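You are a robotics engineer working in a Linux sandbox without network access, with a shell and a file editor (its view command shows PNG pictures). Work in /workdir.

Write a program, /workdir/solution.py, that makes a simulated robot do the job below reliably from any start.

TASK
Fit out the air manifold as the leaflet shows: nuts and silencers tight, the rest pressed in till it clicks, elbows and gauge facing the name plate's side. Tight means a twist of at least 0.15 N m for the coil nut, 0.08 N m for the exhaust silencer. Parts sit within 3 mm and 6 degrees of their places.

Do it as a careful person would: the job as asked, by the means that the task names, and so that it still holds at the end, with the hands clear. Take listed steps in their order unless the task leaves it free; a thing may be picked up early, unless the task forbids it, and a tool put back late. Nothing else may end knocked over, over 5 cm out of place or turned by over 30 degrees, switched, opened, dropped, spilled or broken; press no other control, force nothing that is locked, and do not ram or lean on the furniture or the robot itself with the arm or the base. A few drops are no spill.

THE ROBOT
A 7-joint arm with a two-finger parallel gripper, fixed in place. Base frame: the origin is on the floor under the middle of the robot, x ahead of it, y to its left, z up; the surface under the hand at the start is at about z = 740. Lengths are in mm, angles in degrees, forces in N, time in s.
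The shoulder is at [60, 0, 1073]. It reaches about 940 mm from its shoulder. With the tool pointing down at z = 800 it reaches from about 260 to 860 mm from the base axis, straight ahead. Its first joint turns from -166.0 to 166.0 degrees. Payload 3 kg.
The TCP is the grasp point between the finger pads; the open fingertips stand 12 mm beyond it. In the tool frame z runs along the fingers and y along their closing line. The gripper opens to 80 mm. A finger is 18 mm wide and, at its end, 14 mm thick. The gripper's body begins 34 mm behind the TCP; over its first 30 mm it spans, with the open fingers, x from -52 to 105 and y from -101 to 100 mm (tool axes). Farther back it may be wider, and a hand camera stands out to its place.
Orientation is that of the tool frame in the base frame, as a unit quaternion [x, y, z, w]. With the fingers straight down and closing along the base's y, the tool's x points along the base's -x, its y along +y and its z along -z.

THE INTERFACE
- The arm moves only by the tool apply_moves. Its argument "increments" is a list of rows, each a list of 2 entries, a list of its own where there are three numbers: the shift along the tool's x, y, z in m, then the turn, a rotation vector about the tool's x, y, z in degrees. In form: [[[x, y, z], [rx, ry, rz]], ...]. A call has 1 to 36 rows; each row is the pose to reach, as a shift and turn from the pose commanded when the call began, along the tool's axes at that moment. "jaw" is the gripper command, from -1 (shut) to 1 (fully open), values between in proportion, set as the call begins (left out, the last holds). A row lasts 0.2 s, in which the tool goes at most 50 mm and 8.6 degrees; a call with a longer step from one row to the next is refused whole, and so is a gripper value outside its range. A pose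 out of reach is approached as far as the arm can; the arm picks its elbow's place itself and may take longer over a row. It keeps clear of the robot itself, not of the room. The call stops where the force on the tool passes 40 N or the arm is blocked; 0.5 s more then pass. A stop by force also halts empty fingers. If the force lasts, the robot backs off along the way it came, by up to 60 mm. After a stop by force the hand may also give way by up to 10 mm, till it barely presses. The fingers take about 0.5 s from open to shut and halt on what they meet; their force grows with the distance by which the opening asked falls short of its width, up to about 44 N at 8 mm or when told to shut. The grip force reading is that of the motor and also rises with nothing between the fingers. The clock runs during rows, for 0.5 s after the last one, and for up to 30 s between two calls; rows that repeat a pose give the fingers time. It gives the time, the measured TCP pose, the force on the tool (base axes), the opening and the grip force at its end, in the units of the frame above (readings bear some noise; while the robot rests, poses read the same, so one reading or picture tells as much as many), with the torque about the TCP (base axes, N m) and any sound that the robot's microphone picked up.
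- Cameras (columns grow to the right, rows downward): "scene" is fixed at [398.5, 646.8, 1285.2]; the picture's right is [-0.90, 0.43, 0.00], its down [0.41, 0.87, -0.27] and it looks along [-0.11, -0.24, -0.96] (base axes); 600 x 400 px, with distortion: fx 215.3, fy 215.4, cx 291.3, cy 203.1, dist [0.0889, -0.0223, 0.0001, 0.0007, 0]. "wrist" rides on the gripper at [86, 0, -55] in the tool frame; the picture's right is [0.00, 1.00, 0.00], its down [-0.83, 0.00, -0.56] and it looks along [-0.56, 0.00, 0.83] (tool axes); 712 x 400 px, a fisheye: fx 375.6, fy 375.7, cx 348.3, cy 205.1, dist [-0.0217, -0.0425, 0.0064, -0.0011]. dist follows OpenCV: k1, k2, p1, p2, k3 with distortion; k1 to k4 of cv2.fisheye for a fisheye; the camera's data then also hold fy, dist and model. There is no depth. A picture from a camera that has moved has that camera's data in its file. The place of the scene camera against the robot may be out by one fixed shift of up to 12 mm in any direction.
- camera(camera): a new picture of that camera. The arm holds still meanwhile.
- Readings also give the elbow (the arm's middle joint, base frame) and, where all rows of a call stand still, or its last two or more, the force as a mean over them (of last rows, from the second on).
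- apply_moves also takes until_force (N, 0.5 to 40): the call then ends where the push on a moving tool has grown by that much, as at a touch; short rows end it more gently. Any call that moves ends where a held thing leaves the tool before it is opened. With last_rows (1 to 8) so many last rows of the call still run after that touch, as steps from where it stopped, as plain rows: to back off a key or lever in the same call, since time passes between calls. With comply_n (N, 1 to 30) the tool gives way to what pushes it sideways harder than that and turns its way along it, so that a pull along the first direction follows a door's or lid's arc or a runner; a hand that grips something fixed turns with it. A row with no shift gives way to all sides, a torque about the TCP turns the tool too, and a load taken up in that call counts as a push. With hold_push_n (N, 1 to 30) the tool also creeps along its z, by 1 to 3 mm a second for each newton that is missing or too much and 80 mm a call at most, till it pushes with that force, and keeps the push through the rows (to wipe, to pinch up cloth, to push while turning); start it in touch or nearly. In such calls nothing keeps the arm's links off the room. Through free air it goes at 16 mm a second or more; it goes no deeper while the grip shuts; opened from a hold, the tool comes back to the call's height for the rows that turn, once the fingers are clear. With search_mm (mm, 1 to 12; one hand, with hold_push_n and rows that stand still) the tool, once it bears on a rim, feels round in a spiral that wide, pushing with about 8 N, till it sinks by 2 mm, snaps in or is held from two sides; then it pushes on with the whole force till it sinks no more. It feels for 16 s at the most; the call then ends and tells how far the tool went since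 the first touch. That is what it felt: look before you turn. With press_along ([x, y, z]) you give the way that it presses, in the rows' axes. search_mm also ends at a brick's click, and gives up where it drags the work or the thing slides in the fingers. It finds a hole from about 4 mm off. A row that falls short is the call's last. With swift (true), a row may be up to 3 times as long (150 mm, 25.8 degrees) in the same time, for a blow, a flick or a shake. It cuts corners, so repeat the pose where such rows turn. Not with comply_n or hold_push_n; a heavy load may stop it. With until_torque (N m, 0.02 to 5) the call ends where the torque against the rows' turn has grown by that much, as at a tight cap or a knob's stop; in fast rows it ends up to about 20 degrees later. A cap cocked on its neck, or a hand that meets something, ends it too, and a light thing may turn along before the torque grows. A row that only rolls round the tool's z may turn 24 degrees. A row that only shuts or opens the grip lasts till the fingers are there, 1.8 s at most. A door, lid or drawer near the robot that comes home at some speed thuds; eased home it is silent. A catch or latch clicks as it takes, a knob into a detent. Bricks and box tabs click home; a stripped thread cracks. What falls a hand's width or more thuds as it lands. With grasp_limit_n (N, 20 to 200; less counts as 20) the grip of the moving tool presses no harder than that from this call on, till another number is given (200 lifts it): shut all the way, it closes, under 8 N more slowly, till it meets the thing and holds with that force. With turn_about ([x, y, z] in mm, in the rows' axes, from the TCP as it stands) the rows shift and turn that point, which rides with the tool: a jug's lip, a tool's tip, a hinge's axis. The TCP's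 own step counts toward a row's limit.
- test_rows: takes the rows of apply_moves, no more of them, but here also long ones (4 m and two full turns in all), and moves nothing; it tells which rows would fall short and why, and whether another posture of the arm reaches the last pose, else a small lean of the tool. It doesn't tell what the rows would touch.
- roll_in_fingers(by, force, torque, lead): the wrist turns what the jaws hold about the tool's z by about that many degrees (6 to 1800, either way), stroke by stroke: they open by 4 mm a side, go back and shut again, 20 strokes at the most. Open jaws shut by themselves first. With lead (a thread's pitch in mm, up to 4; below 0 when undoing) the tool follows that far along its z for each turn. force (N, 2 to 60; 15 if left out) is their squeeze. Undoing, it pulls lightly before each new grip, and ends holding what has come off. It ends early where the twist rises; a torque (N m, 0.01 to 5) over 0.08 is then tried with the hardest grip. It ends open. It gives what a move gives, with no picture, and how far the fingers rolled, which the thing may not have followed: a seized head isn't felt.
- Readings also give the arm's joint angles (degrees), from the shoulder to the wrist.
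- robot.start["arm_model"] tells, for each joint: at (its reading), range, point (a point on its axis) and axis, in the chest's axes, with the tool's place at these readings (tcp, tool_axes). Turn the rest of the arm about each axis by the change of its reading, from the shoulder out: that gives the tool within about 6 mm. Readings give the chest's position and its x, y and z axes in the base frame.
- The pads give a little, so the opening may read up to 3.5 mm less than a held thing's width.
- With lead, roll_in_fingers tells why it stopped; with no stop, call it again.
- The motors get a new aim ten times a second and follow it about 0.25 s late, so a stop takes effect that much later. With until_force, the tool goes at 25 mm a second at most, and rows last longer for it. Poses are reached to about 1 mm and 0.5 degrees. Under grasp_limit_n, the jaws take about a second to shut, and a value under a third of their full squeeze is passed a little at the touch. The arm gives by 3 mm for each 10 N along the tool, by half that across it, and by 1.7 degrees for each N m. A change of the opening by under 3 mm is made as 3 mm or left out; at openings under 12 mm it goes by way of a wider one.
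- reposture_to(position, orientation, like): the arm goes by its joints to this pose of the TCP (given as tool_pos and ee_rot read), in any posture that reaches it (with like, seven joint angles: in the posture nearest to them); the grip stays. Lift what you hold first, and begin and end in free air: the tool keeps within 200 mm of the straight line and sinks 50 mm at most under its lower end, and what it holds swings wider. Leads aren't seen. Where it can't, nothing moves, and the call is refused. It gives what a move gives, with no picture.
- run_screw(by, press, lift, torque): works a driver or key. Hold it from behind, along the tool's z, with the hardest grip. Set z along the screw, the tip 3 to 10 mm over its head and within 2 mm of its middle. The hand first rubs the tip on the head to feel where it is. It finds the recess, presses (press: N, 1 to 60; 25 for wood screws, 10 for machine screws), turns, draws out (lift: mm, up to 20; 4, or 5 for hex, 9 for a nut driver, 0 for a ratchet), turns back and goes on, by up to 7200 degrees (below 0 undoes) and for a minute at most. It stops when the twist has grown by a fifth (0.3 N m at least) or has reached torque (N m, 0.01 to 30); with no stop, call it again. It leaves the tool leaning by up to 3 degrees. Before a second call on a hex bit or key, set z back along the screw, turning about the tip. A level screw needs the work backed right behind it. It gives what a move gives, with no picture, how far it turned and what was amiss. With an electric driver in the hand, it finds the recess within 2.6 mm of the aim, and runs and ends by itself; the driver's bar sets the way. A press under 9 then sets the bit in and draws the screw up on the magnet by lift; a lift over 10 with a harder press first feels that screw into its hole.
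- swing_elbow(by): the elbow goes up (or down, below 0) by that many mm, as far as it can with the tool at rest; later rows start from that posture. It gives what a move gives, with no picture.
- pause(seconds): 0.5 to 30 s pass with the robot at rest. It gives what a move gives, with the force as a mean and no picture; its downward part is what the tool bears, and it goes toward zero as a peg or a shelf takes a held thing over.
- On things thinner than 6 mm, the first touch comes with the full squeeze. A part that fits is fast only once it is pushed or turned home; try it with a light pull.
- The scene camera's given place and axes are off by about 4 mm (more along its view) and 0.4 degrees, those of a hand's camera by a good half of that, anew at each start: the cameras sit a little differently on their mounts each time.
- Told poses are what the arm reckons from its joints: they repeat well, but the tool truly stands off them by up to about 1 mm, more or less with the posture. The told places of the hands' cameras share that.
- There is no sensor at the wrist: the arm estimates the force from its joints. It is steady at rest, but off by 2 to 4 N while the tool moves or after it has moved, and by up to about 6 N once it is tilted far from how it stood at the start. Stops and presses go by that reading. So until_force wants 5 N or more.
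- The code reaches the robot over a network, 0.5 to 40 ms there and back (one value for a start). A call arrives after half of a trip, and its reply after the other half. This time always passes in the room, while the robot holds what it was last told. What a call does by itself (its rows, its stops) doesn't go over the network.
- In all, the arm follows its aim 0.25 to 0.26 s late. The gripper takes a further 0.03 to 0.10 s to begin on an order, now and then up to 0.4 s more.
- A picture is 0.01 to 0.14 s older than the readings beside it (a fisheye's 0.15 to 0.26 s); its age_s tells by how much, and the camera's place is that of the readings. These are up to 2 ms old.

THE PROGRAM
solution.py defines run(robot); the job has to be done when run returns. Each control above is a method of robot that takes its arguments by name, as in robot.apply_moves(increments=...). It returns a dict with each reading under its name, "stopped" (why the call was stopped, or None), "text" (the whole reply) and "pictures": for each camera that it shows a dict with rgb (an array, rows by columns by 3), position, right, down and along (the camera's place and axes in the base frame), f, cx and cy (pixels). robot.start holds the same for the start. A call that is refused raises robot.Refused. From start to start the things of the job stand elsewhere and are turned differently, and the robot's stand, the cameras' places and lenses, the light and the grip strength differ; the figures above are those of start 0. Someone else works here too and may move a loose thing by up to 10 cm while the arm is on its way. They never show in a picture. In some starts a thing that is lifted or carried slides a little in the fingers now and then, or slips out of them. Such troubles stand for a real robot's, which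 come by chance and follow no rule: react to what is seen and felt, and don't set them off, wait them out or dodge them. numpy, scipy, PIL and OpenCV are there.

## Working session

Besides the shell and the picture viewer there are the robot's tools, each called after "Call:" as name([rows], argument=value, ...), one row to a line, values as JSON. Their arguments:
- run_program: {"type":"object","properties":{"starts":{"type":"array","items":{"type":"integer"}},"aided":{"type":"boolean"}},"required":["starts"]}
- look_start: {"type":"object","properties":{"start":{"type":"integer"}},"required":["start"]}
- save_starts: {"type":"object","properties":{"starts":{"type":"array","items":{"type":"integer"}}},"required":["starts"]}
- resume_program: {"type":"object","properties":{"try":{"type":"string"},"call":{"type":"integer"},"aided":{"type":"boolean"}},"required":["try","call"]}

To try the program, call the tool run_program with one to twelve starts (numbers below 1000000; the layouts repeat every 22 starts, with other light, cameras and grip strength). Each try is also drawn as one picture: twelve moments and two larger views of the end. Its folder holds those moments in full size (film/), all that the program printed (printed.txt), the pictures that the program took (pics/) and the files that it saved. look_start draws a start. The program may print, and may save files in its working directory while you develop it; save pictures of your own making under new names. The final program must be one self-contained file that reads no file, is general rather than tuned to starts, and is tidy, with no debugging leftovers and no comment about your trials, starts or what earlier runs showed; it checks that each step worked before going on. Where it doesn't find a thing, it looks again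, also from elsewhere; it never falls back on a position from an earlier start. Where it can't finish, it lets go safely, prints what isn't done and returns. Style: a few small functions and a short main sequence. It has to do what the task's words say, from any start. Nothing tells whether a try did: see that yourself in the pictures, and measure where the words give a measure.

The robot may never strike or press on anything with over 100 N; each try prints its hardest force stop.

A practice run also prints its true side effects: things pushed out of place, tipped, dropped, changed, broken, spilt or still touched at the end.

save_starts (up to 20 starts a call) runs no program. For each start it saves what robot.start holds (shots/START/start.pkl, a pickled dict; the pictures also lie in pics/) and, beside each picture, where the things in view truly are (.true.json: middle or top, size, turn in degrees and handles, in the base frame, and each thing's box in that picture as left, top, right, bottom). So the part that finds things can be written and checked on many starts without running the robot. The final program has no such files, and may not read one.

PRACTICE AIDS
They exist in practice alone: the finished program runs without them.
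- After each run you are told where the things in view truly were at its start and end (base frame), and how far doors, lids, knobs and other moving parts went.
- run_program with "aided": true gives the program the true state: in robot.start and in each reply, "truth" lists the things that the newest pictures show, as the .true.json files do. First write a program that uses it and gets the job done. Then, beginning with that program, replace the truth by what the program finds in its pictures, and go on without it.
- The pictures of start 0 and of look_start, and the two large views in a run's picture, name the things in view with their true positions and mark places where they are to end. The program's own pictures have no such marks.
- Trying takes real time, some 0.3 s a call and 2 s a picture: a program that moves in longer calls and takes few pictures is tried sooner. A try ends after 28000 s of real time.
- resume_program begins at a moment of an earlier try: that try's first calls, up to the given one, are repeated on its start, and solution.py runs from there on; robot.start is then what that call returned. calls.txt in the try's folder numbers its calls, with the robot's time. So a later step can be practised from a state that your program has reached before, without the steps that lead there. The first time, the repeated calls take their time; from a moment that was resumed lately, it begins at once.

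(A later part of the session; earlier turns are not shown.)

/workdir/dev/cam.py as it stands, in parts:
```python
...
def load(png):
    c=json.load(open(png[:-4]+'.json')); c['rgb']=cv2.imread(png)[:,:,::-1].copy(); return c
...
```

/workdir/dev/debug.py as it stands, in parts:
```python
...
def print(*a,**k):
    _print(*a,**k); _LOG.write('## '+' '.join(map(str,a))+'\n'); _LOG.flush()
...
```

Call:
run_program(starts=[152,154,155,156,157,158,159,160,161,162,163,164])

```text
start 152: the program ran to its end; ended at 2680 s after 1003 calls; force stops 0; side effects: none; picture: runs/041_start152/film.png
truly, at the start (base frame, mm): manifold block middle [340.0, 329.0, 777.0], turned 136.0 degrees; solenoid coil middle [748.0, 111.0, 756.0], turned 19.0 degrees; solenoid coil middle [701.0, 42.0, 756.0], turned 104.0 degrees; solenoid coil middle [603.0, 208.0, 756.0], turned -133.0 degrees; coil nut middle [386.0, 449.0, 746.0], turned -94.0 degrees; coil plug middle [458.0, 484.0, 753.0], turned -114.0 degrees; elbow fitting middle [168.0, 510.0, 747.0], turned -82.0 degrees; blanking cap middle [370.0, 574.0, 747.0], turned -92.0 degrees; coil nut middle [593.0, 141.0, 746.0], turned -170.0 degrees; coil plug middle [603.0, 455.0, 753.0], turned 43.0 degrees; elbow fitting middle [328.0, 481.0, 747.0], turned -32.0 degrees; blanking cap middle [481.0, 596.0, 747.0], turned -113.0 degrees; coil nut middle [839.0, 242.0, 746.0], turned 129.0 degrees; coil plug middle [476.0, 95.0, 753.0], turned -88.0 degrees; elbow fitting middle [103.0, 847.0, 747.0], turned -35.0 degrees; blanking cap middle [64.0, 483.0, 747.0], turned -4.0 degrees
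truly, at the end (base frame, mm): manifold block middle [339.0, 329.0, 777.0], turned 136.0 degrees; solenoid coil middle [273.0, 352.0, 790.0], turned 137.0 degrees; solenoid coil middle [366.0, 264.0, 790.0], turned 137.0 degrees; solenoid coil middle [319.0, 308.0, 790.0], turned 137.0 degrees; coil nut middle [376.0, 274.0, 812.0], turned -143.0 degrees; coil plug middle [306.0, 294.0, 797.0], turned 137.0 degrees; elbow fitting middle [374.0, 342.0, 779.0], turned 136.0 degrees; blanking cap middle [392.0, 314.0, 775.0], turned 113.0 degrees; coil nut middle [329.0, 319.0, 812.0], turned -63.0 degrees; coil plug middle [259.0, 338.0, 798.0], turned 137.0 degrees; elbow fitting middle [328.0, 386.0, 779.0], turned 136.0 degrees; blanking cap middle [299.0, 403.0, 775.0], turned 158.0 degrees; coil nut middle [283.0, 363.0, 812.0], turned 84.0 degrees; coil plug middle [352.0, 249.0, 798.0], turned 137.0 degrees; elbow fitting middle [420.0, 298.0, 779.0], turned 136.0 degrees; blanking cap middle [345.0, 359.0, 775.0], turned -24.0 degrees
survey 119.8 cpu 111 fix [-0.7  3.3  6.9  0.   0.1 -0.2] parts 18 {}
Trying again: the gauge does not lie as it did.
The manifold is fitted out.
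end t 2680.2 cpu 497 calls 1002

start 154: the program ran to its end; ended at 2948 s after 1083 calls; force stops 0; side effects: none; picture: runs/041_start154/film.png
truly, at the start (base frame, mm): manifold block middle [475.0, 332.0, 777.0], turned -42.0 degrees; solenoid coil middle [819.0, -17.0, 756.0], turned -111.0 degrees; solenoid coil middle [484.0, 163.0, 756.0], turned -170.0 degrees; solenoid coil middle [725.0, -45.0, 756.0], turned -166.0 degrees; coil nut middle [740.0, 363.0, 746.0], turned 96.0 degrees; coil plug middle [885.0, 271.0, 753.0], turned 83.0 degrees; elbow fitting middle [290.0, 440.0, 747.0], turned 149.0 degrees; blanking cap middle [340.0, 722.0, 747.0], turned 71.0 degrees; coil nut middle [616.0, 178.0, 746.0], turned -101.0 degrees; coil plug middle [535.0, 17.0, 753.0], turned -17.0 degrees; elbow fitting middle [301.0, 810.0, 747.0], turned -144.0 degrees; blanking cap middle [162.0, 485.0, 747.0], turned -19.0 degrees; coil nut middle [744.0, 30.0, 746.0], turned 70.0 degrees; coil plug middle [570.0, 431.0, 753.0], turned 135.0 degrees; elbow fitting middle [218.0, 395.0, 747.0], turned 91.0 degrees; blanking cap middle [126.0, 445.0, 747.0], turned -77.0 degrees
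truly, at the end (base frame, mm): manifold block middle [475.0, 332.0, 777.0], turned -42.0 degrees; solenoid coil middle [447.0, 397.0, 790.0], turned -41.0 degrees; solenoid coil middle [542.0, 312.0, 790.0], turned -41.0 degrees; solenoid coil middle [494.0, 354.0, 790.0], turned -42.0 degrees; coil nut middle [532.0, 300.0, 812.0], turned 149.0 degrees; coil plug middle [460.0, 412.0, 798.0], turned -42.0 degrees; elbow fitting middle [393.0, 360.0, 779.0], turned -42.0 degrees; blanking cap middle [517.0, 260.0, 775.0], turned -167.0 degrees; coil nut middle [484.0, 343.0, 812.0], turned -141.0 degrees; coil plug middle [507.0, 369.0, 797.0], turned -42.0 degrees; elbow fitting middle [488.0, 275.0, 779.0], turned -42.0 degrees; blanking cap middle [422.0, 345.0, 775.0], turned -11.0 degrees; coil nut middle [437.0, 386.0, 812.0], turned -172.0 degrees; coil plug middle [555.0, 326.0, 798.0], turned -42.0 degrees; elbow fitting middle [441.0, 318.0, 779.0], turned -41.0 degrees; blanking cap middle [470.0, 302.0, 775.0], turned 178.0 degrees
survey 121.1 cpu 111 fix [-0.3  0.6  4.9 -0.1  0.1 -0. ] parts 18 {}
Trying again: the nut slipped out of the fingers.
Trying again: the plug slipped out of the fingers.
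Trying again: the plug slipped out of the fingers.
The manifold is fitted out.
end t 2948.2 cpu 598 calls 1083

start 155: the program ran to its end; ended at 2670 s after 1008 calls; force stops 0; side effects: none; picture: runs/041_start155/film.png
truly, at the start (base frame, mm): manifold block middle [491.0, 532.0, 777.0], turned -67.0 degrees; solenoid coil middle [621.0, 149.0, 756.0], turned 32.0 degrees; solenoid coil middle [401.0, 358.0, 756.0], turned 106.0 degrees; solenoid coil middle [454.0, 269.0, 756.0], turned 174.0 degrees; coil nut middle [582.0, 51.0, 746.0], turned 160.0 degrees; coil plug middle [665.0, 279.0, 753.0], turned -60.0 degrees; elbow fitting middle [289.0, 538.0, 747.0], turned 35.0 degrees; blanking cap middle [366.0, 712.0, 747.0], turned -44.0 degrees; coil nut middle [379.0, 426.0, 746.0], turned 48.0 degrees; coil plug middle [732.0, 115.0, 753.0], turned -116.0 degrees; elbow fitting middle [348.0, 750.0, 747.0], turned -50.0 degrees; blanking cap middle [171.0, 443.0, 747.0], turned -53.0 degrees; coil nut middle [543.0, 187.0, 746.0], turned 99.0 degrees; coil plug middle [605.0, 336.0, 753.0], turned 39.0 degrees; elbow fitting middle [240.0, 468.0, 747.0], turned 105.0 degrees; blanking cap middle [126.0, 637.0, 747.0], turned -85.0 degrees
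truly, at the end (base frame, mm): manifold block middle [491.0, 533.0, 777.0], turned -67.0 degrees; solenoid coil middle [542.0, 485.0, 790.0], turned -67.0 degrees; solenoid coil middle [518.0, 544.0, 790.0], turned -67.0 degrees; solenoid coil middle [493.0, 603.0, 790.0], turned -67.0 degrees; coil nut middle [479.0, 597.0, 812.0], turned -140.0 degrees; coil plug middle [511.0, 611.0, 798.0], turned -68.0 degrees; elbow fitting middle [453.0, 534.0, 779.0], turned -67.0 degrees; blanking cap middle [497.0, 449.0, 775.0], turned 146.0 degrees; coil nut middle [528.0, 479.0, 812.0], turned 29.0 degrees; coil plug middle [536.0, 552.0, 798.0], turned -67.0 degrees; elbow fitting middle [478.0, 475.0, 779.0], turned -67.0 degrees; blanking cap middle [448.0, 567.0, 775.0], turned 168.0 degrees; coil nut middle [504.0, 538.0, 812.0], turned 177.0 degrees; coil plug middle [560.0, 493.0, 798.0], turned -68.0 degrees; elbow fitting middle [429.0, 593.0, 779.0], turned -68.0 degrees; blanking cap middle [473.0, 508.0, 775.0], turned 146.0 degrees
survey 109.6 cpu 107 fix [-1.3  0.2  2.1 -0.2  0.1 -0.1] parts 18 {}
Trying again: the nut slipped out of the fingers.
Trying again: the plug slipped out of the fingers.
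The manifold is fitted out.
end t 2669.6 cpu 461 calls 1009

start 156: the program ran to its end; ended at 2808 s after 1029 calls; force stops 0; side effects: none; picture: runs/041_start156/film.png
truly, at the start (base frame, mm): manifold block middle [565.0, 120.0, 777.0], turned -90.0 degrees; solenoid coil middle [320.0, 65.0, 756.0], turned -126.0 degrees; solenoid coil middle [360.0, -35.0, 756.0], turned -135.0 degrees; solenoid coil middle [420.0, -296.0, 756.0], turned 28.0 degrees; coil nut middle [477.0, 201.0, 746.0], turned 42.0 degrees; coil plug middle [743.0, -154.0, 753.0], turned -57.0 degrees; elbow fitting middle [331.0, 451.0, 747.0], turned -144.0 degrees; blanking cap middle [717.0, 446.0, 747.0], turned 129.0 degrees; coil nut middle [478.0, 141.0, 746.0], turned 112.0 degrees; coil plug middle [400.0, 85.0, 753.0], turned 44.0 degrees; elbow fitting middle [623.0, 316.0, 747.0], turned -129.0 degrees; blanking cap middle [286.0, 261.0, 747.0], turned -65.0 degrees; coil nut middle [663.0, -372.0, 746.0], turned -178.0 degrees; coil plug middle [349.0, -137.0, 753.0], turned -117.0 degrees; elbow fitting middle [690.0, 525.0, 747.0], turned 53.0 degrees; blanking cap middle [406.0, 303.0, 747.0], turned 68.0 degrees
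truly, at the end (base frame, mm): manifold block middle [565.0, 120.0, 777.0], turned -90.0 degrees; solenoid coil middle [594.0, 120.0, 790.0], turned -90.0 degrees; solenoid coil middle [594.0, 184.0, 790.0], turned -90.0 degrees; solenoid coil middle [594.0, 56.0, 790.0], turned -90.0 degrees; coil nut middle [579.0, 120.0, 812.0], turned 170.0 degrees; coil plug middle [614.0, 56.0, 797.0], turned -90.0 degrees; elbow fitting middle [531.0, 200.0, 779.0], turned -90.0 degrees; blanking cap middle [539.0, 40.0, 775.0], turned 102.0 degrees; coil nut middle [579.0, 184.0, 812.0], turned -131.0 degrees; coil plug middle [614.0, 120.0, 798.0], turned -90.0 degrees; elbow fitting middle [531.0, 136.0, 779.0], turned -90.0 degrees; blanking cap middle [539.0, 104.0, 775.0], turned -71.0 degrees; coil nut middle [579.0, 56.0, 812.0], turned -6.0 degrees; coil plug middle [614.0, 184.0, 798.0], turned -90.0 degrees; elbow fitting middle [531.0, 72.0, 779.0], turned -90.0 degrees; blanking cap middle [539.0, 168.0, 775.0], turned 112.0 degrees
survey 124.2 cpu 107 fix [-0.  -0.1 -3.2 -0.2  0.1  0.1] parts 18 {}
Trying again: the hand met something.
The manifold is fitted out.
end t 2808.0 cpu 526 calls 1030

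start 157: the program ran to its end; ended at 2943 s after 1128 calls; force stops 0; side effects: none; picture: runs/041_start157/film.png
truly, at the start (base frame, mm): manifold block middle [413.0, 397.0, 777.0], turned 123.0 degrees; solenoid coil middle [823.0, 310.0, 756.0], turned -72.0 degrees; solenoid coil middle [486.0, 151.0, 756.0], turned 52.0 degrees; solenoid coil middle [780.0, 104.0, 756.0], turned -177.0 degrees; coil nut middle [622.0, 266.0, 746.0], turned 35.0 degrees; coil plug middle [585.0, 473.0, 753.0], turned 145.0 degrees; elbow fitting middle [201.0, 400.0, 747.0], turned 98.0 degrees; blanking cap middle [399.0, 739.0, 747.0], turned -123.0 degrees; coil nut middle [552.0, 234.0, 746.0], turned -103.0 degrees; coil plug middle [852.0, 182.0, 753.0], turned 180.0 degrees; elbow fitting middle [70.0, 559.0, 747.0], turned -1.0 degrees; blanking cap middle [539.0, 522.0, 747.0], turned -177.0 degrees; coil nut middle [641.0, 413.0, 746.0], turned 61.0 degrees; coil plug middle [645.0, 174.0, 753.0], turned 37.0 degrees; elbow fitting middle [388.0, 799.0, 747.0], turned -65.0 degrees; blanking cap middle [145.0, 817.0, 747.0], turned 97.0 degrees
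truly, at the end (base frame, mm): manifold block middle [411.0, 397.0, 777.0], turned 123.0 degrees; solenoid coil middle [423.0, 328.0, 790.0], turned 123.0 degrees; solenoid coil middle [352.0, 435.0, 790.0], turned 123.0 degrees; solenoid coil middle [387.0, 381.0, 790.0], turned 124.0 degrees; coil nut middle [435.0, 336.0, 812.0], turned 34.0 degrees; coil plug middle [406.0, 317.0, 798.0], turned 123.0 degrees; elbow fitting middle [413.0, 456.0, 779.0], turned 124.0 degrees; blanking cap middle [424.0, 425.0, 775.0], turned 135.0 degrees; coil nut middle [400.0, 389.0, 812.0], turned -105.0 degrees; coil plug middle [335.0, 424.0, 798.0], turned 124.0 degrees; elbow fitting middle [484.0, 349.0, 779.0], turned 123.0 degrees; blanking cap middle [389.0, 478.0, 775.0], turned 140.0 degrees; coil nut middle [364.0, 443.0, 812.0], turned 154.0 degrees; coil plug middle [371.0, 370.0, 798.0], turned 124.0 degrees; elbow fitting middle [448.0, 402.0, 779.0], turned 123.0 degrees; blanking cap middle [459.0, 371.0, 775.0], turned 143.0 degrees
survey 116.2 cpu 106 fix [ 0.7  2.1  0.5 -0.2 -0.  -0.1] parts 18 {}
Trying again: the coil does not lie as it did.
Trying again: the coil slipped out of the fingers.
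Trying again: the coil slipped out of the fingers.
Trying again: the coil does not lie as it did.
Trying again: the nut slipped out of the fingers.
Trying again: the nut slipped out of the fingers.
The manifold is fitted out.
end t 2943.3 cpu 621 calls 1129

start 158: the program ran to its end; ended at 2796 s after 1032 calls; force stops 0; side effects: none; picture: runs/041_start158/film.png
truly, at the start (base frame, mm): manifold block middle [95.0, 606.0, 777.0], turned -37.0 degrees; solenoid coil middle [563.0, 197.0, 756.0], turned 135.0 degrees; solenoid coil middle [583.0, 341.0, 756.0], turned -43.0 degrees; solenoid coil middle [446.0, 199.0, 756.0], turned 84.0 degrees; coil nut middle [464.0, 472.0, 746.0], turned -176.0 degrees; coil plug middle [539.0, 109.0, 753.0], turned 143.0 degrees; elbow fitting middle [264.0, 611.0, 747.0], turned -8.0 degrees; blanking cap middle [-2.0, 783.0, 747.0], turned 153.0 degrees; coil nut middle [526.0, 241.0, 746.0], turned -48.0 degrees; coil plug middle [473.0, 320.0, 753.0], turned -160.0 degrees; elbow fitting middle [389.0, 722.0, 747.0], turned 158.0 degrees; blanking cap middle [287.0, 833.0, 747.0], turned -99.0 degrees; coil nut middle [497.0, 530.0, 746.0], turned -71.0 degrees; coil plug middle [516.0, 399.0, 753.0], turned -172.0 degrees; elbow fitting middle [344.0, 779.0, 747.0], turned 142.0 degrees; blanking cap middle [375.0, 590.0, 747.0], turned 96.0 degrees
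truly, at the end (base frame, mm): manifold block middle [95.0, 605.0, 777.0], turned -37.0 degrees; solenoid coil middle [61.0, 667.0, 790.0], turned -37.0 degrees; solenoid coil middle [112.0, 629.0, 790.0], turned -37.0 degrees; solenoid coil middle [163.0, 590.0, 790.0], turned -37.0 degrees; coil nut middle [154.0, 578.0, 812.0], turned -109.0 degrees; coil plug middle [175.0, 606.0, 798.0], turned -37.0 degrees; elbow fitting middle [112.0, 549.0, 779.0], turned -37.0 degrees; blanking cap middle [92.0, 575.0, 775.0], turned -24.0 degrees; coil nut middle [103.0, 616.0, 812.0], turned 31.0 degrees; coil plug middle [73.0, 683.0, 798.0], turned -37.0 degrees; elbow fitting middle [10.0, 627.0, 779.0], turned -38.0 degrees; blanking cap middle [143.0, 536.0, 775.0], turned -27.0 degrees; coil nut middle [52.0, 655.0, 812.0], turned 5.0 degrees; coil plug middle [124.0, 644.0, 798.0], turned -37.0 degrees; elbow fitting middle [61.0, 588.0, 779.0], turned -37.0 degrees; blanking cap middle [41.0, 614.0, 775.0], turned -18.0 degrees
survey 121.8 cpu 108 fix [-1.2  0.9  2.7  0.3  0.1  0.2] parts 18 {}
The manifold is fitted out.
end t 2795.6 cpu 526 calls 1031

start 159: the program ran to its end; ended at 2903 s after 1057 calls; force stops 0; side effects: none; picture: runs/041_start159/film.png
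truly, at the start (base frame, mm): manifold block middle [412.0, 484.0, 777.0], turned -134.0 degrees; solenoid coil middle [410.0, 330.0, 756.0], turned -151.0 degrees; solenoid coil middle [427.0, 135.0, 756.0], turned 67.0 degrees; solenoid coil middle [487.0, 391.0, 756.0], turned -157.0 degrees; coil nut middle [336.0, 215.0, 746.0], turned 125.0 degrees; coil plug middle [583.0, 248.0, 753.0], turned -149.0 degrees; elbow fitting middle [377.0, 667.0, 747.0], turned 77.0 degrees; blanking cap middle [341.0, 780.0, 747.0], turned 139.0 degrees; coil nut middle [565.0, 457.0, 746.0], turned -27.0 degrees; coil plug middle [641.0, 412.0, 753.0], turned 83.0 degrees; elbow fitting middle [297.0, 718.0, 747.0], turned -131.0 degrees; blanking cap middle [196.0, 501.0, 747.0], turned -92.0 degrees; coil nut middle [479.0, 185.0, 746.0], turned 44.0 degrees; coil plug middle [534.0, 302.0, 753.0], turned -69.0 degrees; elbow fitting middle [292.0, 529.0, 747.0], turned 16.0 degrees; blanking cap middle [206.0, 331.0, 747.0], turned 77.0 degrees
truly, at the end (base frame, mm): manifold block middle [410.0, 485.0, 777.0], turned -134.0 degrees; solenoid coil middle [431.0, 465.0, 790.0], turned -133.0 degrees; solenoid coil middle [387.0, 419.0, 790.0], turned -133.0 degrees; solenoid coil middle [476.0, 511.0, 790.0], turned -133.0 degrees; coil nut middle [376.0, 429.0, 812.0], turned 175.0 degrees; coil plug middle [401.0, 405.0, 798.0], turned -134.0 degrees; elbow fitting middle [397.0, 520.0, 779.0], turned -133.0 degrees; blanking cap middle [336.0, 445.0, 775.0], turned -95.0 degrees; coil nut middle [465.0, 521.0, 812.0], turned -115.0 degrees; coil plug middle [490.0, 497.0, 798.0], turned -134.0 degrees; elbow fitting middle [353.0, 473.0, 779.0], turned -134.0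 degrees; blanking cap middle [425.0, 537.0, 775.0], turned -115.0 degrees; coil nut middle [420.0, 475.0, 812.0], turned 78.0 degrees; coil plug middle [445.0, 451.0, 797.0], turned -133.0 degrees; elbow fitting middle [441.0, 566.0, 779.0], turned -134.0 degrees; blanking cap middle [380.0, 491.0, 775.0], turned -115.0 degrees
survey 115.2 cpu 117 fix [ 0.9  0.1  1.3 -0.2  0.1 -0.1] parts 18 {}
Trying again: the silencer does not lie as it did.
Trying again: the nut slipped out of the fingers.
Trying again: the gauge slipped out of the fingers.
The manifold is fitted out.
end t 2903.2 cpu 683 calls 1058

start 160: the program ran to its end; ended at 2841 s after 1063 calls; force stops 0; side effects: none; picture: runs/041_start160/film.png
truly, at the start (base frame, mm): manifold block middle [473.0, 433.0, 777.0], turned -38.0 degrees; solenoid coil middle [385.0, 127.0, 756.0], turned 6.0 degrees; solenoid coil middle [689.0, 309.0, 756.0], turned -112.0 degrees; solenoid coil middle [665.0, 18.0, 756.0], turned 79.0 degrees; coil nut middle [529.0, 90.0, 746.0], turned 177.0 degrees; coil plug middle [494.0, -2.0, 753.0], turned -58.0 degrees; elbow fitting middle [207.0, 470.0, 747.0], turned -99.0 degrees; coil nut middle [822.0, 317.0, 746.0], turned 67.0 degrees; coil plug middle [386.0, 301.0, 753.0], turned 13.0 degrees; blanking cap middle [283.0, 440.0, 747.0], turned -143.0 degrees; coil nut middle [463.0, 291.0, 746.0], turned -102.0 degrees; coil plug middle [675.0, 103.0, 753.0], turned -49.0 degrees; elbow fitting middle [403.0, 350.0, 747.0], turned -132.0 degrees; blanking cap middle [229.0, 251.0, 747.0], turned 21.0 degrees; pressure gauge middle [-13.0, 587.0, 750.0], turned 15.0 degrees; exhaust silencer middle [209.0, 386.0, 748.0], turned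 66.0 degrees
truly, at the end (base frame, mm): manifold block middle [473.0, 433.0, 777.0], turned -38.0 degrees; solenoid coil middle [441.0, 496.0, 790.0], turned -38.0 degrees; solenoid coil middle [492.0, 456.0, 790.0], turned -39.0 degrees; solenoid coil middle [542.0, 416.0, 790.0], turned -38.0 degrees; coil nut middle [482.0, 444.0, 812.0], turned -94.0 degrees; coil plug middle [504.0, 471.0, 797.0], turned -38.0 degrees; elbow fitting middle [440.0, 416.0, 779.0], turned -38.0 degrees; blanking cap middle [419.0, 442.0, 775.0], turned 138.0 degrees; coil nut middle [532.0, 404.0, 812.0], turned -156.0 degrees; coil plug middle [453.0, 511.0, 798.0], turned -38.0 degrees; elbow fitting middle [490.0, 376.0, 779.0], turned -38.0 degrees; blanking cap middle [520.0, 363.0, 775.0], turned 159.0 degrees; coil nut middle [432.0, 484.0, 812.0], turned 37.0 degrees; coil plug middle [554.0, 431.0, 798.0], turned -38.0 degrees; elbow fitting middle [389.0, 456.0, 779.0], turned -38.0 degrees; blanking cap middle [470.0, 402.0, 775.0], turned 140.0 degrees
survey 117.0 cpu 108 fix [-0.6 -1.5 -1.9 -0.   0.2 -0.2] parts 18 {}
Trying again: the silencer slipped out of the fingers.
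The manifold is fitted out.
end t 2840.7 cpu 580 calls 1061

start 161: the program ran to its end; ended at 2944 s after 1068 calls; force stops 0; side effects: none; picture: runs/041_start161/film.png
truly, at the start (base frame, mm): manifold block middle [675.0, -14.0, 777.0], turned 84.0 degrees; solenoid coil middle [440.0, 18.0, 756.0], turned 82.0 degrees; solenoid coil middle [758.0, -218.0, 756.0], turned -4.0 degrees; solenoid coil middle [505.0, -81.0, 756.0], turned 50.0 degrees; coil nut middle [422.0, -230.0, 746.0], turned 136.0 degrees; coil plug middle [499.0, -229.0, 753.0], turned -35.0 degrees; elbow fitting middle [795.0, 281.0, 747.0], turned 106.0 degrees; blanking cap middle [505.0, 184.0, 747.0], turned -147.0 degrees; coil nut middle [811.0, -259.0, 746.0], turned 112.0 degrees; coil plug middle [583.0, -446.0, 753.0], turned 75.0 degrees; elbow fitting middle [699.0, 347.0, 747.0], turned -94.0 degrees; blanking cap middle [406.0, 234.0, 747.0], turned -2.0 degrees; coil nut middle [779.0, -66.0, 746.0], turned -16.0 degrees; coil plug middle [572.0, -327.0, 753.0], turned -18.0 degrees; elbow fitting middle [536.0, 108.0, 747.0], turned 12.0 degrees; blanking cap middle [399.0, 65.0, 747.0], turned -151.0 degrees
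truly, at the end (base frame, mm): manifold block middle [674.0, -14.0, 777.0], turned 84.0 degrees; solenoid coil middle [652.0, 52.0, 790.0], turned 84.0 degrees; solenoid coil middle [639.0, -75.0, 790.0], turned 84.0 degrees; solenoid coil middle [645.0, -12.0, 790.0], turned 84.0 degrees; coil nut middle [653.0, -77.0, 812.0], turned -116.0 degrees; coil plug middle [626.0, -10.0, 797.0], turned 84.0 degrees; elbow fitting middle [706.0, -34.0, 779.0], turned 84.0 degrees; blanking cap middle [701.0, -1.0, 775.0], turned 103.0 degrees; coil nut middle [660.0, -13.0, 812.0], turned -162.0 degrees; coil plug middle [632.0, 54.0, 797.0], turned 84.0 degrees; elbow fitting middle [713.0, 30.0, 779.0], turned 84.0 degrees; blanking cap middle [708.0, 63.0, 775.0], turned 123.0 degrees; coil nut middle [666.0, 51.0, 812.0], turned 103.0 degrees; coil plug middle [619.0, -73.0, 797.0], turned 84.0 degrees; elbow fitting middle [699.0, -97.0, 779.0], turned 85.0 degrees; blanking cap middle [695.0, -65.0, 775.0], turned 95.0 degrees
survey 125.4 cpu 109 fix [-0.7  1.3  3.6  0.1  0.2  0. ] parts 18 {}
Trying again: the silencer slipped out of the fingers.
Trying again: the nut slipped out of the fingers.
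Trying again: the cap slipped out of the fingers.
The manifold is fitted out.
end t 2943.6 cpu 653 calls 1068

start 162: the program ran to its end; ended at 2782 s after 1005 calls; force stops 1, the hardest at 41 N; side effects: none; picture: runs/041_start162/film.png
truly, at the start (base frame, mm): manifold block middle [330.0, 383.0, 777.0], turned 136.0 degrees; solenoid coil middle [798.0, 162.0, 756.0], turned -154.0 degrees; solenoid coil middle [755.0, 402.0, 756.0], turned 36.0 degrees; solenoid coil middle [483.0, 431.0, 756.0], turned 153.0 degrees; coil nut middle [609.0, 427.0, 746.0], turned -19.0 degrees; coil plug middle [612.0, 330.0, 753.0], turned -41.0 degrees; elbow fitting middle [213.0, 750.0, 747.0], turned 84.0 degrees; blanking cap middle [362.0, 624.0, 747.0], turned -28.0 degrees; coil nut middle [544.0, 291.0, 746.0], turned -72.0 degrees; coil plug middle [622.0, 522.0, 753.0], turned 29.0 degrees; elbow fitting middle [47.0, 650.0, 747.0], turned -111.0 degrees; coil nut middle [458.0, 159.0, 746.0], turned -18.0 degrees; coil plug middle [471.0, 512.0, 753.0], turned -27.0 degrees; elbow fitting middle [22.0, 591.0, 747.0], turned -129.0 degrees; blanking cap middle [171.0, 789.0, 747.0], turned -146.0 degrees; pressure gauge middle [138.0, 417.0, 750.0], turned 83.0 degrees
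truly, at the end (base frame, mm): manifold block middle [329.0, 381.0, 777.0], turned 136.0 degrees; solenoid coil middle [263.0, 405.0, 790.0], turned 136.0 degrees; solenoid coil middle [355.0, 316.0, 790.0], turned 136.0 degrees; solenoid coil middle [309.0, 360.0, 790.0], turned 136.0 degrees; coil nut middle [319.0, 371.0, 812.0], turned 30.0 degrees; coil plug middle [249.0, 390.0, 798.0], turned 136.0 degrees; elbow fitting middle [410.0, 350.0, 779.0], turned 136.0 degrees; blanking cap middle [381.0, 366.0, 775.0], turned 154.0 degrees; coil nut middle [365.0, 326.0, 812.0], turned 62.0 degrees; coil plug middle [341.0, 302.0, 798.0], turned 136.0 degrees; elbow fitting middle [318.0, 439.0, 779.0], turned 137.0 degrees; blanking cap middle [335.0, 411.0, 775.0], turned 152.0 degrees; coil nut middle [273.0, 415.0, 812.0], turned 67.0 degrees; coil plug middle [295.0, 346.0, 798.0], turned 136.0 degrees; elbow fitting middle [364.0, 394.0, 779.0], turned 136.0 degrees; blanking cap middle [289.0, 455.0, 775.0], turned 3.0 degrees
survey 117.0 cpu 116 fix [-1.8  1.6  2.9  0.2  0.   0.1] parts 18 {}
The manifold is fitted out.
end t 2781.8 cpu 585 calls 1006

start 163: the program ran to its end; ended at 2627 s after 993 calls; force stops 0; side effects: none; picture: runs/041_start163/film.png
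truly, at the start (base frame, mm): manifold block middle [453.0, 541.0, 777.0], turned -57.0 degrees; solenoid coil middle [493.0, 330.0, 756.0], turned 20.0 degrees; solenoid coil middle [727.0, 349.0, 756.0], turned -89.0 degrees; solenoid coil middle [512.0, 117.0, 756.0], turned -19.0 degrees; coil nut middle [516.0, 258.0, 746.0], turned -54.0 degrees; coil plug middle [412.0, 276.0, 753.0], turned 43.0 degrees; elbow fitting middle [346.0, 461.0, 747.0], turned 81.0 degrees; blanking cap middle [85.0, 488.0, 747.0], turned -101.0 degrees; coil nut middle [418.0, 400.0, 746.0], turned -96.0 degrees; coil plug middle [619.0, 225.0, 753.0], turned 124.0 degrees; elbow fitting middle [-23.0, 799.0, 747.0], turned 33.0 degrees; blanking cap middle [258.0, 543.0, 747.0], turned 109.0 degrees; coil nut middle [622.0, 429.0, 746.0], turned -117.0 degrees; coil plug middle [633.0, 142.0, 753.0], turned 143.0 degrees; elbow fitting middle [29.0, 545.0, 747.0], turned -93.0 degrees; blanking cap middle [338.0, 820.0, 747.0], turned -130.0 degrees
truly, at the end (base frame, mm): manifold block middle [453.0, 540.0, 777.0], turned -58.0 degrees; solenoid coil middle [443.0, 610.0, 790.0], turned -57.0 degrees; solenoid coil middle [477.0, 556.0, 790.0], turned -58.0 degrees; solenoid coil middle [512.0, 502.0, 790.0], turned -58.0 degrees; coil nut middle [464.0, 548.0, 812.0], turned 75.0 degrees; coil plug middle [528.0, 512.0, 798.0], turned -58.0 degrees; elbow fitting middle [449.0, 481.0, 779.0], turned -58.0 degrees; blanking cap middle [405.0, 567.0, 775.0], turned -79.0 degrees; coil nut middle [430.0, 602.0, 812.0], turned -94.0 degrees; coil plug middle [460.0, 621.0, 797.0], turned -58.0 degrees; elbow fitting middle [381.0, 590.0, 779.0], turned -58.0 degrees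; blanking cap middle [439.0, 513.0, 775.0], turned 143.0 degrees; coil nut middle [499.0, 494.0, 812.0], turned 16.0 degrees; coil plug middle [494.0, 566.0, 798.0], turned -58.0 degrees; elbow fitting middle [415.0, 536.0, 779.0], turned -58.0 degrees; blanking cap middle [473.0, 459.0, 775.0], turned 142.0 degrees
survey 119.0 cpu 109 fix [ 0.6  0.7  2.3  0.1  0.1 -0.1] parts 18 {}
The manifold is fitted out.
end t 2626.9 cpu 497 calls 994

start 164: the program ran to its end; ended at 3335 s after 1228 calls; force stops 0; side effects: none; picture: runs/041_start164/film.png
truly, at the start (base frame, mm): manifold block middle [326.0, 353.0, 777.0], turned -50.0 degrees; solenoid coil middle [481.0, 514.0, 756.0], turned -146.0 degrees; solenoid coil middle [618.0, 480.0, 756.0], turned 67.0 degrees; solenoid coil middle [509.0, 239.0, 756.0], turned -18.0 degrees; coil nut middle [519.0, 572.0, 746.0], turned 2.0 degrees; coil plug middle [697.0, 196.0, 753.0], turned 13.0 degrees; elbow fitting middle [402.0, 735.0, 747.0], turned -49.0 degrees; blanking cap middle [192.0, 558.0, 747.0], turned -7.0 degrees; coil nut middle [600.0, 194.0, 746.0], turned -126.0 degrees; coil plug middle [833.0, 243.0, 753.0], turned 91.0 degrees; elbow fitting middle [42.0, 752.0, 747.0], turned -156.0 degrees; blanking cap middle [355.0, 470.0, 747.0], turned -114.0 degrees; coil nut middle [479.0, 381.0, 746.0], turned -166.0 degrees; coil plug middle [826.0, 399.0, 753.0], turned 36.0 degrees; elbow fitting middle [422.0, 599.0, 747.0], turned -6.0 degrees; blanking cap middle [474.0, 666.0, 747.0], turned -128.0 degrees
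truly, at the end (base frame, mm): manifold block middle [326.0, 352.0, 777.0], turned -50.0 degrees; solenoid coil middle [307.0, 419.0, 790.0], turned -50.0 degrees; elbow fitting middle [248.0, 391.0, 779.0], turned -50.0 degrees; coil plug middle [322.0, 432.0, 798.0], turned -50.0 degrees; pressure gauge middle [426.0, 544.0, 750.0], turned -30.0 degrees; fittings rack middle [240.0, 699.0, 750.0], turned -45.0 degrees; leaflet middle [705.0, 658.0, 873.0], turned -44.0 degrees; plug rack middle [717.0, 324.0, 748.0], turned -45.0 degrees
survey 107.5 cpu 117 fix [-0.9  0.8  1.8 -0.   0.2 -0.1] parts 18 {}
Trying again: the hand met something on its way to the gauge.
Trying again: the hand met something on its way to the gauge.
Trying again: the hand met something on its way to the gauge.
Trying again: the hand met something on its way to the gauge.
Trying again: the hand met something on its way to the gauge.
Trying again: the hand met something on its way to the gauge.
Trying again: the hand met something on its way to the gauge.
Trying again: the hand met something on its way to the gauge.
Trying again: the hand met something on its way to the gauge.
Trying again: the hand met something on its way to the gauge.
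Trying again: the hand met something on its way to the gauge.
Trying again: the hand met something on its way to the gauge.
Stopped: the gauge could not be fitted. Still to be fitted: gauge.
end t 3334.8 cpu 911 calls 1229
```

```bash
cd /workdir && f=runs/041_start164/log.txt; n=$(grep -n "MOVE gauge" $f | head -1 | cut -d: -f1); sed -n "$((n-6)),$((n+40))p" $f | sed 's/joints allow a turn[^|]*//' | cut -c1-210; echo; f=runs/041_start156/log.txt; n=$(grep -n "hand met something" $f | head -1 | cut -d: -f1); sed -n "$((n-7)),$((n+6))p" $f | sed 's/joints allow a turn[^|]*//' | cut -c1-250
```

```text
965 t2685.5 move<grip<let_go [356.9, 274.2, 792.0] F[-0.5, 0.1, -0.2] gap 18.9 q7 -54 
966 t2687.0 move<let_go<seat_part [356.9, 274.1, 830.5] F[-1.5, 0.3, -0.5] gap 18.9 q7 -55 
967 t2688.0 _picture<look<seat_part [357.0, 274.3, 830.6] F[-1.5, 0.4, -0.4] gap 18.9 q7 -55 
## picture 968 seat_part
##   fit seat_part cap tool axes [ 0.4  0.2 -0.1] [-0.3  0.2 -0. ] agree 0.65
##   presence seat_part cap [0.44, 0.91]
## MOVE gauge [420.6 438.9 750. ] -> table [436.6 560.7 750. ] w 40.5 lean -20 -20 cost 11.4 cpu 628
969 t2697.1 move<go_straight<travel [357.0, 274.2, 849.9] F[0.0, 0.0, -0.3] gap 18.9 q7 -55 
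970 t2698.3 move<grip<travel [357.1, 274.2, 850.5] F[-0.3, 0.0, -0.5] gap 80.0 q7 -55 
971 t2700.3 reposture<<genexpr><swing [413.8, 428.0, 849.9] F[-0.1, 0.9, -0.3] gap 80.0 q7 -6 
972 t2702.8 move<go_straight<travel [413.8, 427.9, 801.3] F[-0.2, -0.6, -0.6] gap 80.0 q7 -6 
973 t2703.8 _picture<look<take [413.7, 427.9, 801.4] F[-0.1, -0.8, -0.4] gap 80.0 q7 -6 
## picture 974 take
##   make_out gauge [420.6 438.9 740. ] -> ('same', array([-0.6, -0.7,  0. , -0. ,  0. , -0.1]))
975 t2709.1 move<take<take [413.7, 427.9, 801.3] F[-0.1, -0.7, -0.6] gap 49.9 q7 -6 
976 t2711.4 move<take<take [413.2, 427.6, 756.1] F[-0.9, -0.3, 0.6] gap 49.9 q7 -5 
977 t2712.3 move<grip<take [413.2, 427.6, 756.2] F[-0.8, -0.1, 0.5] gap 39.1 q7 -5 
978 t2713.6 move<go_straight<travel [412.8, 426.9, 805.7] F[0.3, -0.3, -2.6] gap 39.1 q7 -5 
979 t2715.2 reposture<<genexpr><swing [419.7, 533.4, 800.9] F[-0.3, 0.1, -1.9] gap 39.1 q7 -3 
980 t2716.9 move<go_straight<travel [420.1, 532.9, 771.4] F[0.5, 0.2, -0.3] gap 39.1 q7 -3 
981 t2718.6 move<lay_down<fit_part [419.6, 533.7, 756.3] F[-0.7, -0.6, 0.5] gap 39.1 q7 -3 
982 t2719.5 move<grip<let_go [419.8, 532.5, 756.4] F[-1.0, -0.9, -0.2] gap 44.2 q7 -3 
983 t2721.0 move<let_go<lay_down [419.2, 533.1, 800.8] F[0.8, 0.8, -1.4] gap 44.2 q7 -3 
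984 t2727.4 move<grip<travel [419.3, 533.2, 800.8] F[1.0, 0.9, -1.2] gap 80.0 q7 -3 
985 t2729.0 reposture<<genexpr><swing [405.1, 579.4, 855.8] F[1.3, 1.0, 0.4] gap 80.0 q7 -42 
986 t2730.0 _picture<look<look_down_at [405.0, 579.3, 855.6] F[1.4, 0.7, 0.2] gap 80.0 q7 -42 
## picture 987 look_down_at
##   make_out gauge [426.2 544.5 740. ] -> ('gauge', array([426. , 544.2, 750.1]), array([0., 1., 0.]))
## MOVE gauge [426.  544.2 750.1] -> rack [314.6 668.3 760.1] w 40.5 lean -40 50 cost 12.7 cpu 652
988 t2746.7 reposture<<genexpr><swing [411.3, 590.1, 806.3] F[-0.3, 0.7, 1.1] gap 80.0 q7 -107 
989 t2748.9 reposture<<genexpr><swing [417.7, 531.1, 849.8] F[-1.9, -1.1, 0.0] gap 80.0 q7 -170 
990 t2751.4 move<go_straight<travel [418.0, 530.7, 801.4] F[-2.2, -1.0, 0.9] gap 80.0 q7 -170 
991 t2752.4 _picture<look<take [417.9, 530.7, 801.7] F[-2.3, -1.1, 1.0] gap 80.0 q7 -170 
## picture 992 take
##   make_out gauge [426.  544.2 740. ] -> ('same', array([ 0. , -0.2,  0. , -0. ,  0. ,  0.2]))
993 t2756.2 move<take<take [417.9, 530.7, 801.6] F[-2.3, -1.0, 0.9] gap 49.9 q7 -170 
994 t2758.7 move<take<take [418.2, 530.9, 763.2] F[-1.8, 0.0, 1.1] gap 49.9 q7 -170 | the wrist leant on something, up to 39 N | hardest press of base, trunk or arm so far: 39 N | stops so far: 1 | stopped in r
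## Trying again: the hand met something on its way to the gauge.
995 t2765.2 move<go_straight<travel [418.4, 531.6, 850.0] F[-2.1, -1.2, 0.7] gap 49.9 q7 -167 | the wrist leant on something, up to 6 N | hardest press of base, trunk or arm so far: 39 N | stops so far: 1
996 t2767.0 move<grip<travel [418.6, 531.5, 849.7] F[-2.2, -1.4, 0.7] gap 80.0 q7 -167 | hardest press of base, trunk or arm so far: 39 N | stops so far: 1
997 t2769.3 reposture<<genexpr><swing [424.0, 585.4, 807.3] F[0.7, -0.9, -1.1] gap 80.0 q7 -104 hardest press of base, trunk or arm so far: 39 N | stops so far: 1
998 t2771.4 reposture<<genexpr><swing [405.1, 578.2, 855.9] F[1.5, 1.1, 0.2] gap 80.0 q7 -43 hardest press of base, trunk or arm so far: 39 N | stops so far: 1
999 t2772.4 _picture<look<look_down_at [405.3, 578.4, 855.8] F[1.7, 1.1, 0.0] gap 80.0 q7 -43 hardest press of base, trunk or arm so far: 39 N | stops so far: 1
## picture 1000 look_down_at
##   make_out gauge [426.1 543.9 740. ] -> ('gauge', array([426.1, 544. , 750.1]), array([-0.,  1.,  0.]))
## MOVE gauge [426.1 544.  750.1] -> rack [314.6 668.3 760.1] w 40.5 lean -40 50 cost 12.8 cpu 676
1001 t2790.4 reposture<<genexpr><swing [413.9, 587.8, 805.1] F[0.8, 0.5, -0.6] gap 80.0 q7 -107 hardest press of base, trunk or arm so far: 39 N | stops so far: 1

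##   presence seat_part nut [0.49, 0.97]
## MOVE plug [399.9  85.3 753. ] -> plug rack [ 584.9 -242.6  756. ] w 31 lean 25 -65 cost 16.0 cpu 203
519 t1695.5 move<go_straight<travel [578.9, 55.6, 889.9] F[-0.1, 1.7, -1.4] gap 34.9 q7 -104 
520 t1696.7 move<grip<travel [578.7, 55.9, 890.1] F[-0.2, 1.7, -1.5] gap 70.9 q7 -104 
521 t1699.0 reposture<<genexpr><swing [531.6, 135.7, 927.2] F[0.2, 1.2, -1.3] gap 70.9 q7 -78 
522 t1701.5 reposture<<genexpr><swing [393.1, 84.1, 890.2] F[1.2, 1.5, -1.5] gap 70.9 q7 -52 
523 t1704.6 move<go_straight<travel [395.1, 84.4, 831.6] F[0.3, 1.3, -0.2] gap 70.9 q7 -18 out of reach, approached as far as the arm can: row 7 (row 7: joint 4, 6 at its end (1 is at the shoulder); short by 10.0 mm and 0.0 degrees) | 
## Trying again: the hand met something.
## MOVE plug [399.9  85.3 753. ] -> plug rack [ 584.9 -242.6  756. ] w 31 lean 25 -65 cost 16.0 cpu 207
524 t1710.2 reposture<<genexpr><swing [405.6, 34.9, 874.1] F[-0.5, 1.7, -1.5] gap 70.9 q7 -63 
525 t1712.2 reposture<<genexpr><swing [393.8, 83.8, 802.0] F[1.5, 1.4, -0.7] gap 70.9 q7 -105 
526 t1713.2 _picture<look<take [393.8, 83.7, 802.1] F[1.2, 1.5, -0.5] gap 70.9 q7 -105 
## picture 527 take
##   make_out plug [399.9  85.3 740. ] -> ('same', array([0. , 0.3, 0. , 0. , 0. , 0.6]))
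```

```bash
cd /workdir && grep "^994 " runs/041_start164/log.txt; grep -c "leant on" runs/0[2-4]*/log.txt | grep -v ":0"; grep "MOVE gauge" runs/041_start164/log.txt | cut -c1-120 | uniq -f 30; grep "leant on" runs/041_start164/log.txt | sed 's/joints allow a turn[^|]*//' | cut -c1-150 | grep take; ls runs/041_start164/film; cat dev/src/b_shapes.py | sed -n 60,140p; python3 - <<'E'
import pickle,numpy as np
np.set_printoptions(precision=1,suppress=True)
s=pickle.load(open('runs/041_start164/v0992.pkl','rb'))['state']; print(s['joints'],s['tool'])
for n,T,b in s['scenery']: print(n,T[:3,3],np.degrees(np.arctan2(T[1,0],T[0,0])))
E
```

```text
994 t2758.7 move<take<take [418.2, 530.9, 763.2] F[-1.8, 0.0, 1.1] gap 49.9 q7 -170 joints allow a turn about the tool's z of: [350.0, -60.0] | the wrist leant on something, up to 39 N | hardest press of base, trunk or arm so far: 39 N | stops so far: 1 | stopped in row 9: the arm was blocked (hand on something outside); the commanded pose is now the measured one
runs/041_start164/log.txt:16
## MOVE gauge [420.6 438.9 750. ] -> table [436.6 560.7 750. ] w 40.5 lean -20 -20 cost 11.4 cpu 628
994 t2758.7 move<take<take [418.2, 530.9, 763.2] F[-1.8, 0.0, 1.1] gap 49.9 q7 -170 | the wrist leant on something, up to 39 N | hardest press of base
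1007 t2801.8 move<take<take [418.3, 531.8, 763.4] F[-1.5, -1.0, 0.2] gap 49.9 q7 -172 | the wrist leant on something, up to 40 N | hardest press of ba
1029 t2855.9 move<take<take [418.7, 532.6, 763.6] F[-2.7, -2.1, -0.1] gap 49.9 q7 -172 | the wrist leant on something, up to 41 N | hardest press of b
1051 t2902.6 move<take<take [418.3, 531.0, 763.4] F[-1.0, -2.0, -0.6] gap 49.9 q7 -170 | the wrist leant on something, up to 13 N | hardest press of b
1073 t2958.9 move<take<take [417.9, 530.9, 763.1] F[-1.8, -0.8, -0.7] gap 49.9 q7 -171 | the wrist leant on something, up to 24 N | hardest press of b
1095 t3008.4 move<take<take [419.3, 531.7, 765.1] F[-3.4, -0.2, 0.0] gap 49.9 q7 -171 | the wrist leant on something, up to 40 N | hardest press of ba
1117 t3064.3 move<take<take [417.4, 532.5, 775.8] F[-2.3, -1.5, 1.3] gap 49.9 q7 -170 | the wrist leant on something, up to 41 N | hardest press of ba
1139 t3114.4 move<take<take [417.7, 531.4, 763.1] F[-1.8, -0.6, -0.6] gap 49.9 q7 -170 | the wrist leant on something, up to 14 N | hardest press of b
1161 t3170.8 move<take<take [416.8, 531.3, 776.0] F[-1.0, -0.3, -0.6] gap 49.9 q7 -171 | the wrist leant on something, up to 41 N | hardest press of b
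1183 t3226.2 move<take<take [417.0, 531.2, 775.2] F[-1.2, -1.5, -0.1] gap 49.9 q7 -171 | the wrist leant on something, up to 60 N | hardest press of b
1205 t3275.8 move<take<take [416.9, 531.3, 775.8] F[-1.0, -0.3, -1.7] gap 49.9 q7 -170 | the wrist leant on something, up to 40 N | hardest press of b
1227 t3333.7 move<take<take [419.2, 531.9, 764.0] F[-2.2, -1.2, 1.5] gap 49.9 q7 -170 | the wrist leant on something, up to 60 N | hardest press of ba
00_0s.png
01_55s.png
02_185s.png
03_294s.png
04_472s.png
05_728s.png
06_1213s.png
07_1495s.png
08_1847s.png
09_2278s.png
10_2802s.png
11_3335s.png
    def corners(self):
        return carry(self.pose, np.vstack([s.corners for s in self.solids]))

    def centre(self):
        corners = np.vstack([s.corners for s in self.solids])
        return carry(self.pose, (corners.min(0) + corners.max(0)) / 2)

    def at(self, T):
        return replace(self, pose=T)

    def joined(self, parts):
        return replace(self, solids=self.solids + [Solid(s.colour, s.corners, inv(self.pose) @ part.pose)
                                                   for part in parts for s in part.solids])


# ---------------------------------------------------------------- the things of the job

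COUNTS = Counter(silencer=2, coil=3, nut=3, plug=3, elbow=3, cap=3, gauge=1)

# A part's z points up from its shoulder when it is fitted; its -y then faces the name plate's side.
FRONT = turn(X, 90)
SHAPES = {
    "silencer": [rod("bronze", (9, 15), (25.5, 15), (28, 10)),
                 rod("brass", (0, 19.5), (9, 19.5), sides=6, at=turn(Z, 30)), rod("brass", (-5, 9.2), (0, 9.2))],
    "coil": [box("black", (-14, 14), (-15, 15), (0, 32), (2.5, 2.5, 0)), box("black", (-14, 14), (17, 45), (0, 14)),
             disc("black", 11.3, 0, 0, 32), box("black", (-7.2, 7.2), (23.8, 38.2), (13.9, 14.05)),
             box("white", (-9, 9), (-15.05, -14.9), (11, 23))],
    "nut": [rod("brass", (0, 22.6), (12, 22.6), sides=28), disc("brass", 8, 0, 0, 12)],
    "plug": [box("grey", (-13, 13), (-11.9, 13), (0, 26.2), (1.8, 1.8, 1.8)),
             box("black", (-5.9, 5.9), (-5.9, 5.9), (-7.5, 0)),
             rod("black", (-18.7, 14), (-13, 14), sides=8, at=shift(z=13.5) @ FRONT @ turn(Z, 22.5)),
             disc("brass", 6, 0, -3.9, 26.6)],
    "elbow": [rod("white", (0, 14), (22, 14), (24, 10)), rod("white", (0, 13.6), (20, 13.6), at=shift(z=16) @ FRONT),
              rod("blue", (20, 12), (23, 12), at=shift(z=16) @ FRONT), stem("black")],
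    "cap": [rod("red", (0, 14), (15, 14), (16, 12)), stem("red")],
    "gauge": [rod("black", (-10, 38.5), (-9, 40.5), (9, 40.5), (10, 38.5), sides=32, at=shift(z=33) @ FRONT),
              disc("white", 38, 0, 0, 10, at=shift(z=33) @ FRONT),
              disc("gloss", 38, 0, 0, 10, at=shift(z=33) @ inv(FRONT)),
              box("brass", (-6.8, 6.8), (-6.8, 6.8), (0, 14)), stem("brass")],
}

# The ways in which a part can rest on a flat top, the usual and the rare ones, by which of its sides is then down.
SIDES = [(1, 0, 0), (-1, 0, 0)]
RESTS = {
    "silencer": ([(1, 0, 0.06)], [-Z, Z]),
    "coil": ([-Z], SIDES + [-Y, Z, (0, 5, 8.5)]),
    "nut": ([-Z], [X]),
    "plug": (SIDES, [-Y, Y, -Z, Z, (0, 8, -7), (0, 7, 8), (8, 7, 0), (-8, 7, 0),
                     (3, 7, 3), (-3, 7, 3), (3, 7, -3), (-3, 7, -3)]),
    "elbow": (SIDES, [-Z, Z, Y]),
    "cap": ([X], [-Z, Z]),
    "gauge": ([-Y, Y], [(x, 0, z) for z in (-2, 0, 2.5, 6, 15) for x in (5, -5)] + [Z]),
}

# The block and the racks have their origin in the middle of their top.
PORTS = [(x, -26) for x in range(-80, 81, 32)] + [(-117, 0)]
EXHAUSTS = [(117, 23), (117, -23)]
STEMS = [(0, 14), (-64, 14), (64, 14)]
STEM_HOLES = [(x, y) for x in (-85, -35, 15) for y in (-34, 8)] + [(75, 30)]
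THREAD_HOLES = [(-60, 48), (75, -34)]
PEG_HOLES = [(-62, 0), (0, 0), (62, 0)]
TABLE_TOP, LEAFLET_SLOPE = 740.0, turn(X, 62)
SCENERY = {
    "table": [box("table", (-600, 600), (-350, 350), (-0.2, 0), step=8)],
    "leaflet": [box("hidden", (-210, 210), (0, 297), (-0.2, 0), at=LEAFLET_SLOPE, step=6)],
    "leaflet's room": [Solid("hidden", [(x, *at) for x in (-213, 213) for at in ((-3, 0), (138, 265), (240, 0))],
                             step=500)],
    "block": [box("blue", (-134, 134), (-42, 42), (-30, 0), step=3),
              box("grey", (-150, 150), (-50, 50), (-34, -30), step=6),
              box("white", (-55, 55), (-42.3, -42), (-23, -8.5), step=6)]
             + [disc("brass", 15, *at, 0) for at in PORTS] + [disc("black", 8.9, *at, 0.1) for at in PORTS]
             + [disc("black", 10.3, *at, 0) for at in EXHAUSTS]
             + [rod("grey", *rings, at=shift(*at))
                for at in STEMS for rings in (((0, 10), (30, 10)), ((30, 8), (41, 8)))],
    "rack": [box("wood", (-110, 110), (-65, 65), (-20, 0), step=3)]
            + [disc("black", 8.4, *at, 0) for at in STEM_HOLES] + [disc("black", 10.2, *at, 0) for at in THREAD_HOLES],
    "plug rack": [box("wood", (-95, 95), (-25, 25), (-16, 0), step=3)]
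                 + [disc("black", 17.4, *at, 0) for at in PEG_HOLES],
}


[  56.8   41.2   -4.6  124.9  -14.5  -26.6 -170. ] [[  0.4   0.9   0.3 417.9]
 [  0.7  -0.5   0.6 530.7]
 [  0.6   0.   -0.8 801.7]
 [  0.    0.    0.    1. ]]
table [504.5 536.7 740. ] -44.94072573571583
leaflet [640.  590.7 740. ] -43.5604061068737
block [325.5 352.4 773.5] -50.01499128714491
rack [240.2 699.6 760.1] -44.61632234343067
plug rack [717.7 322.7 756.2] 134.94557818073312
```

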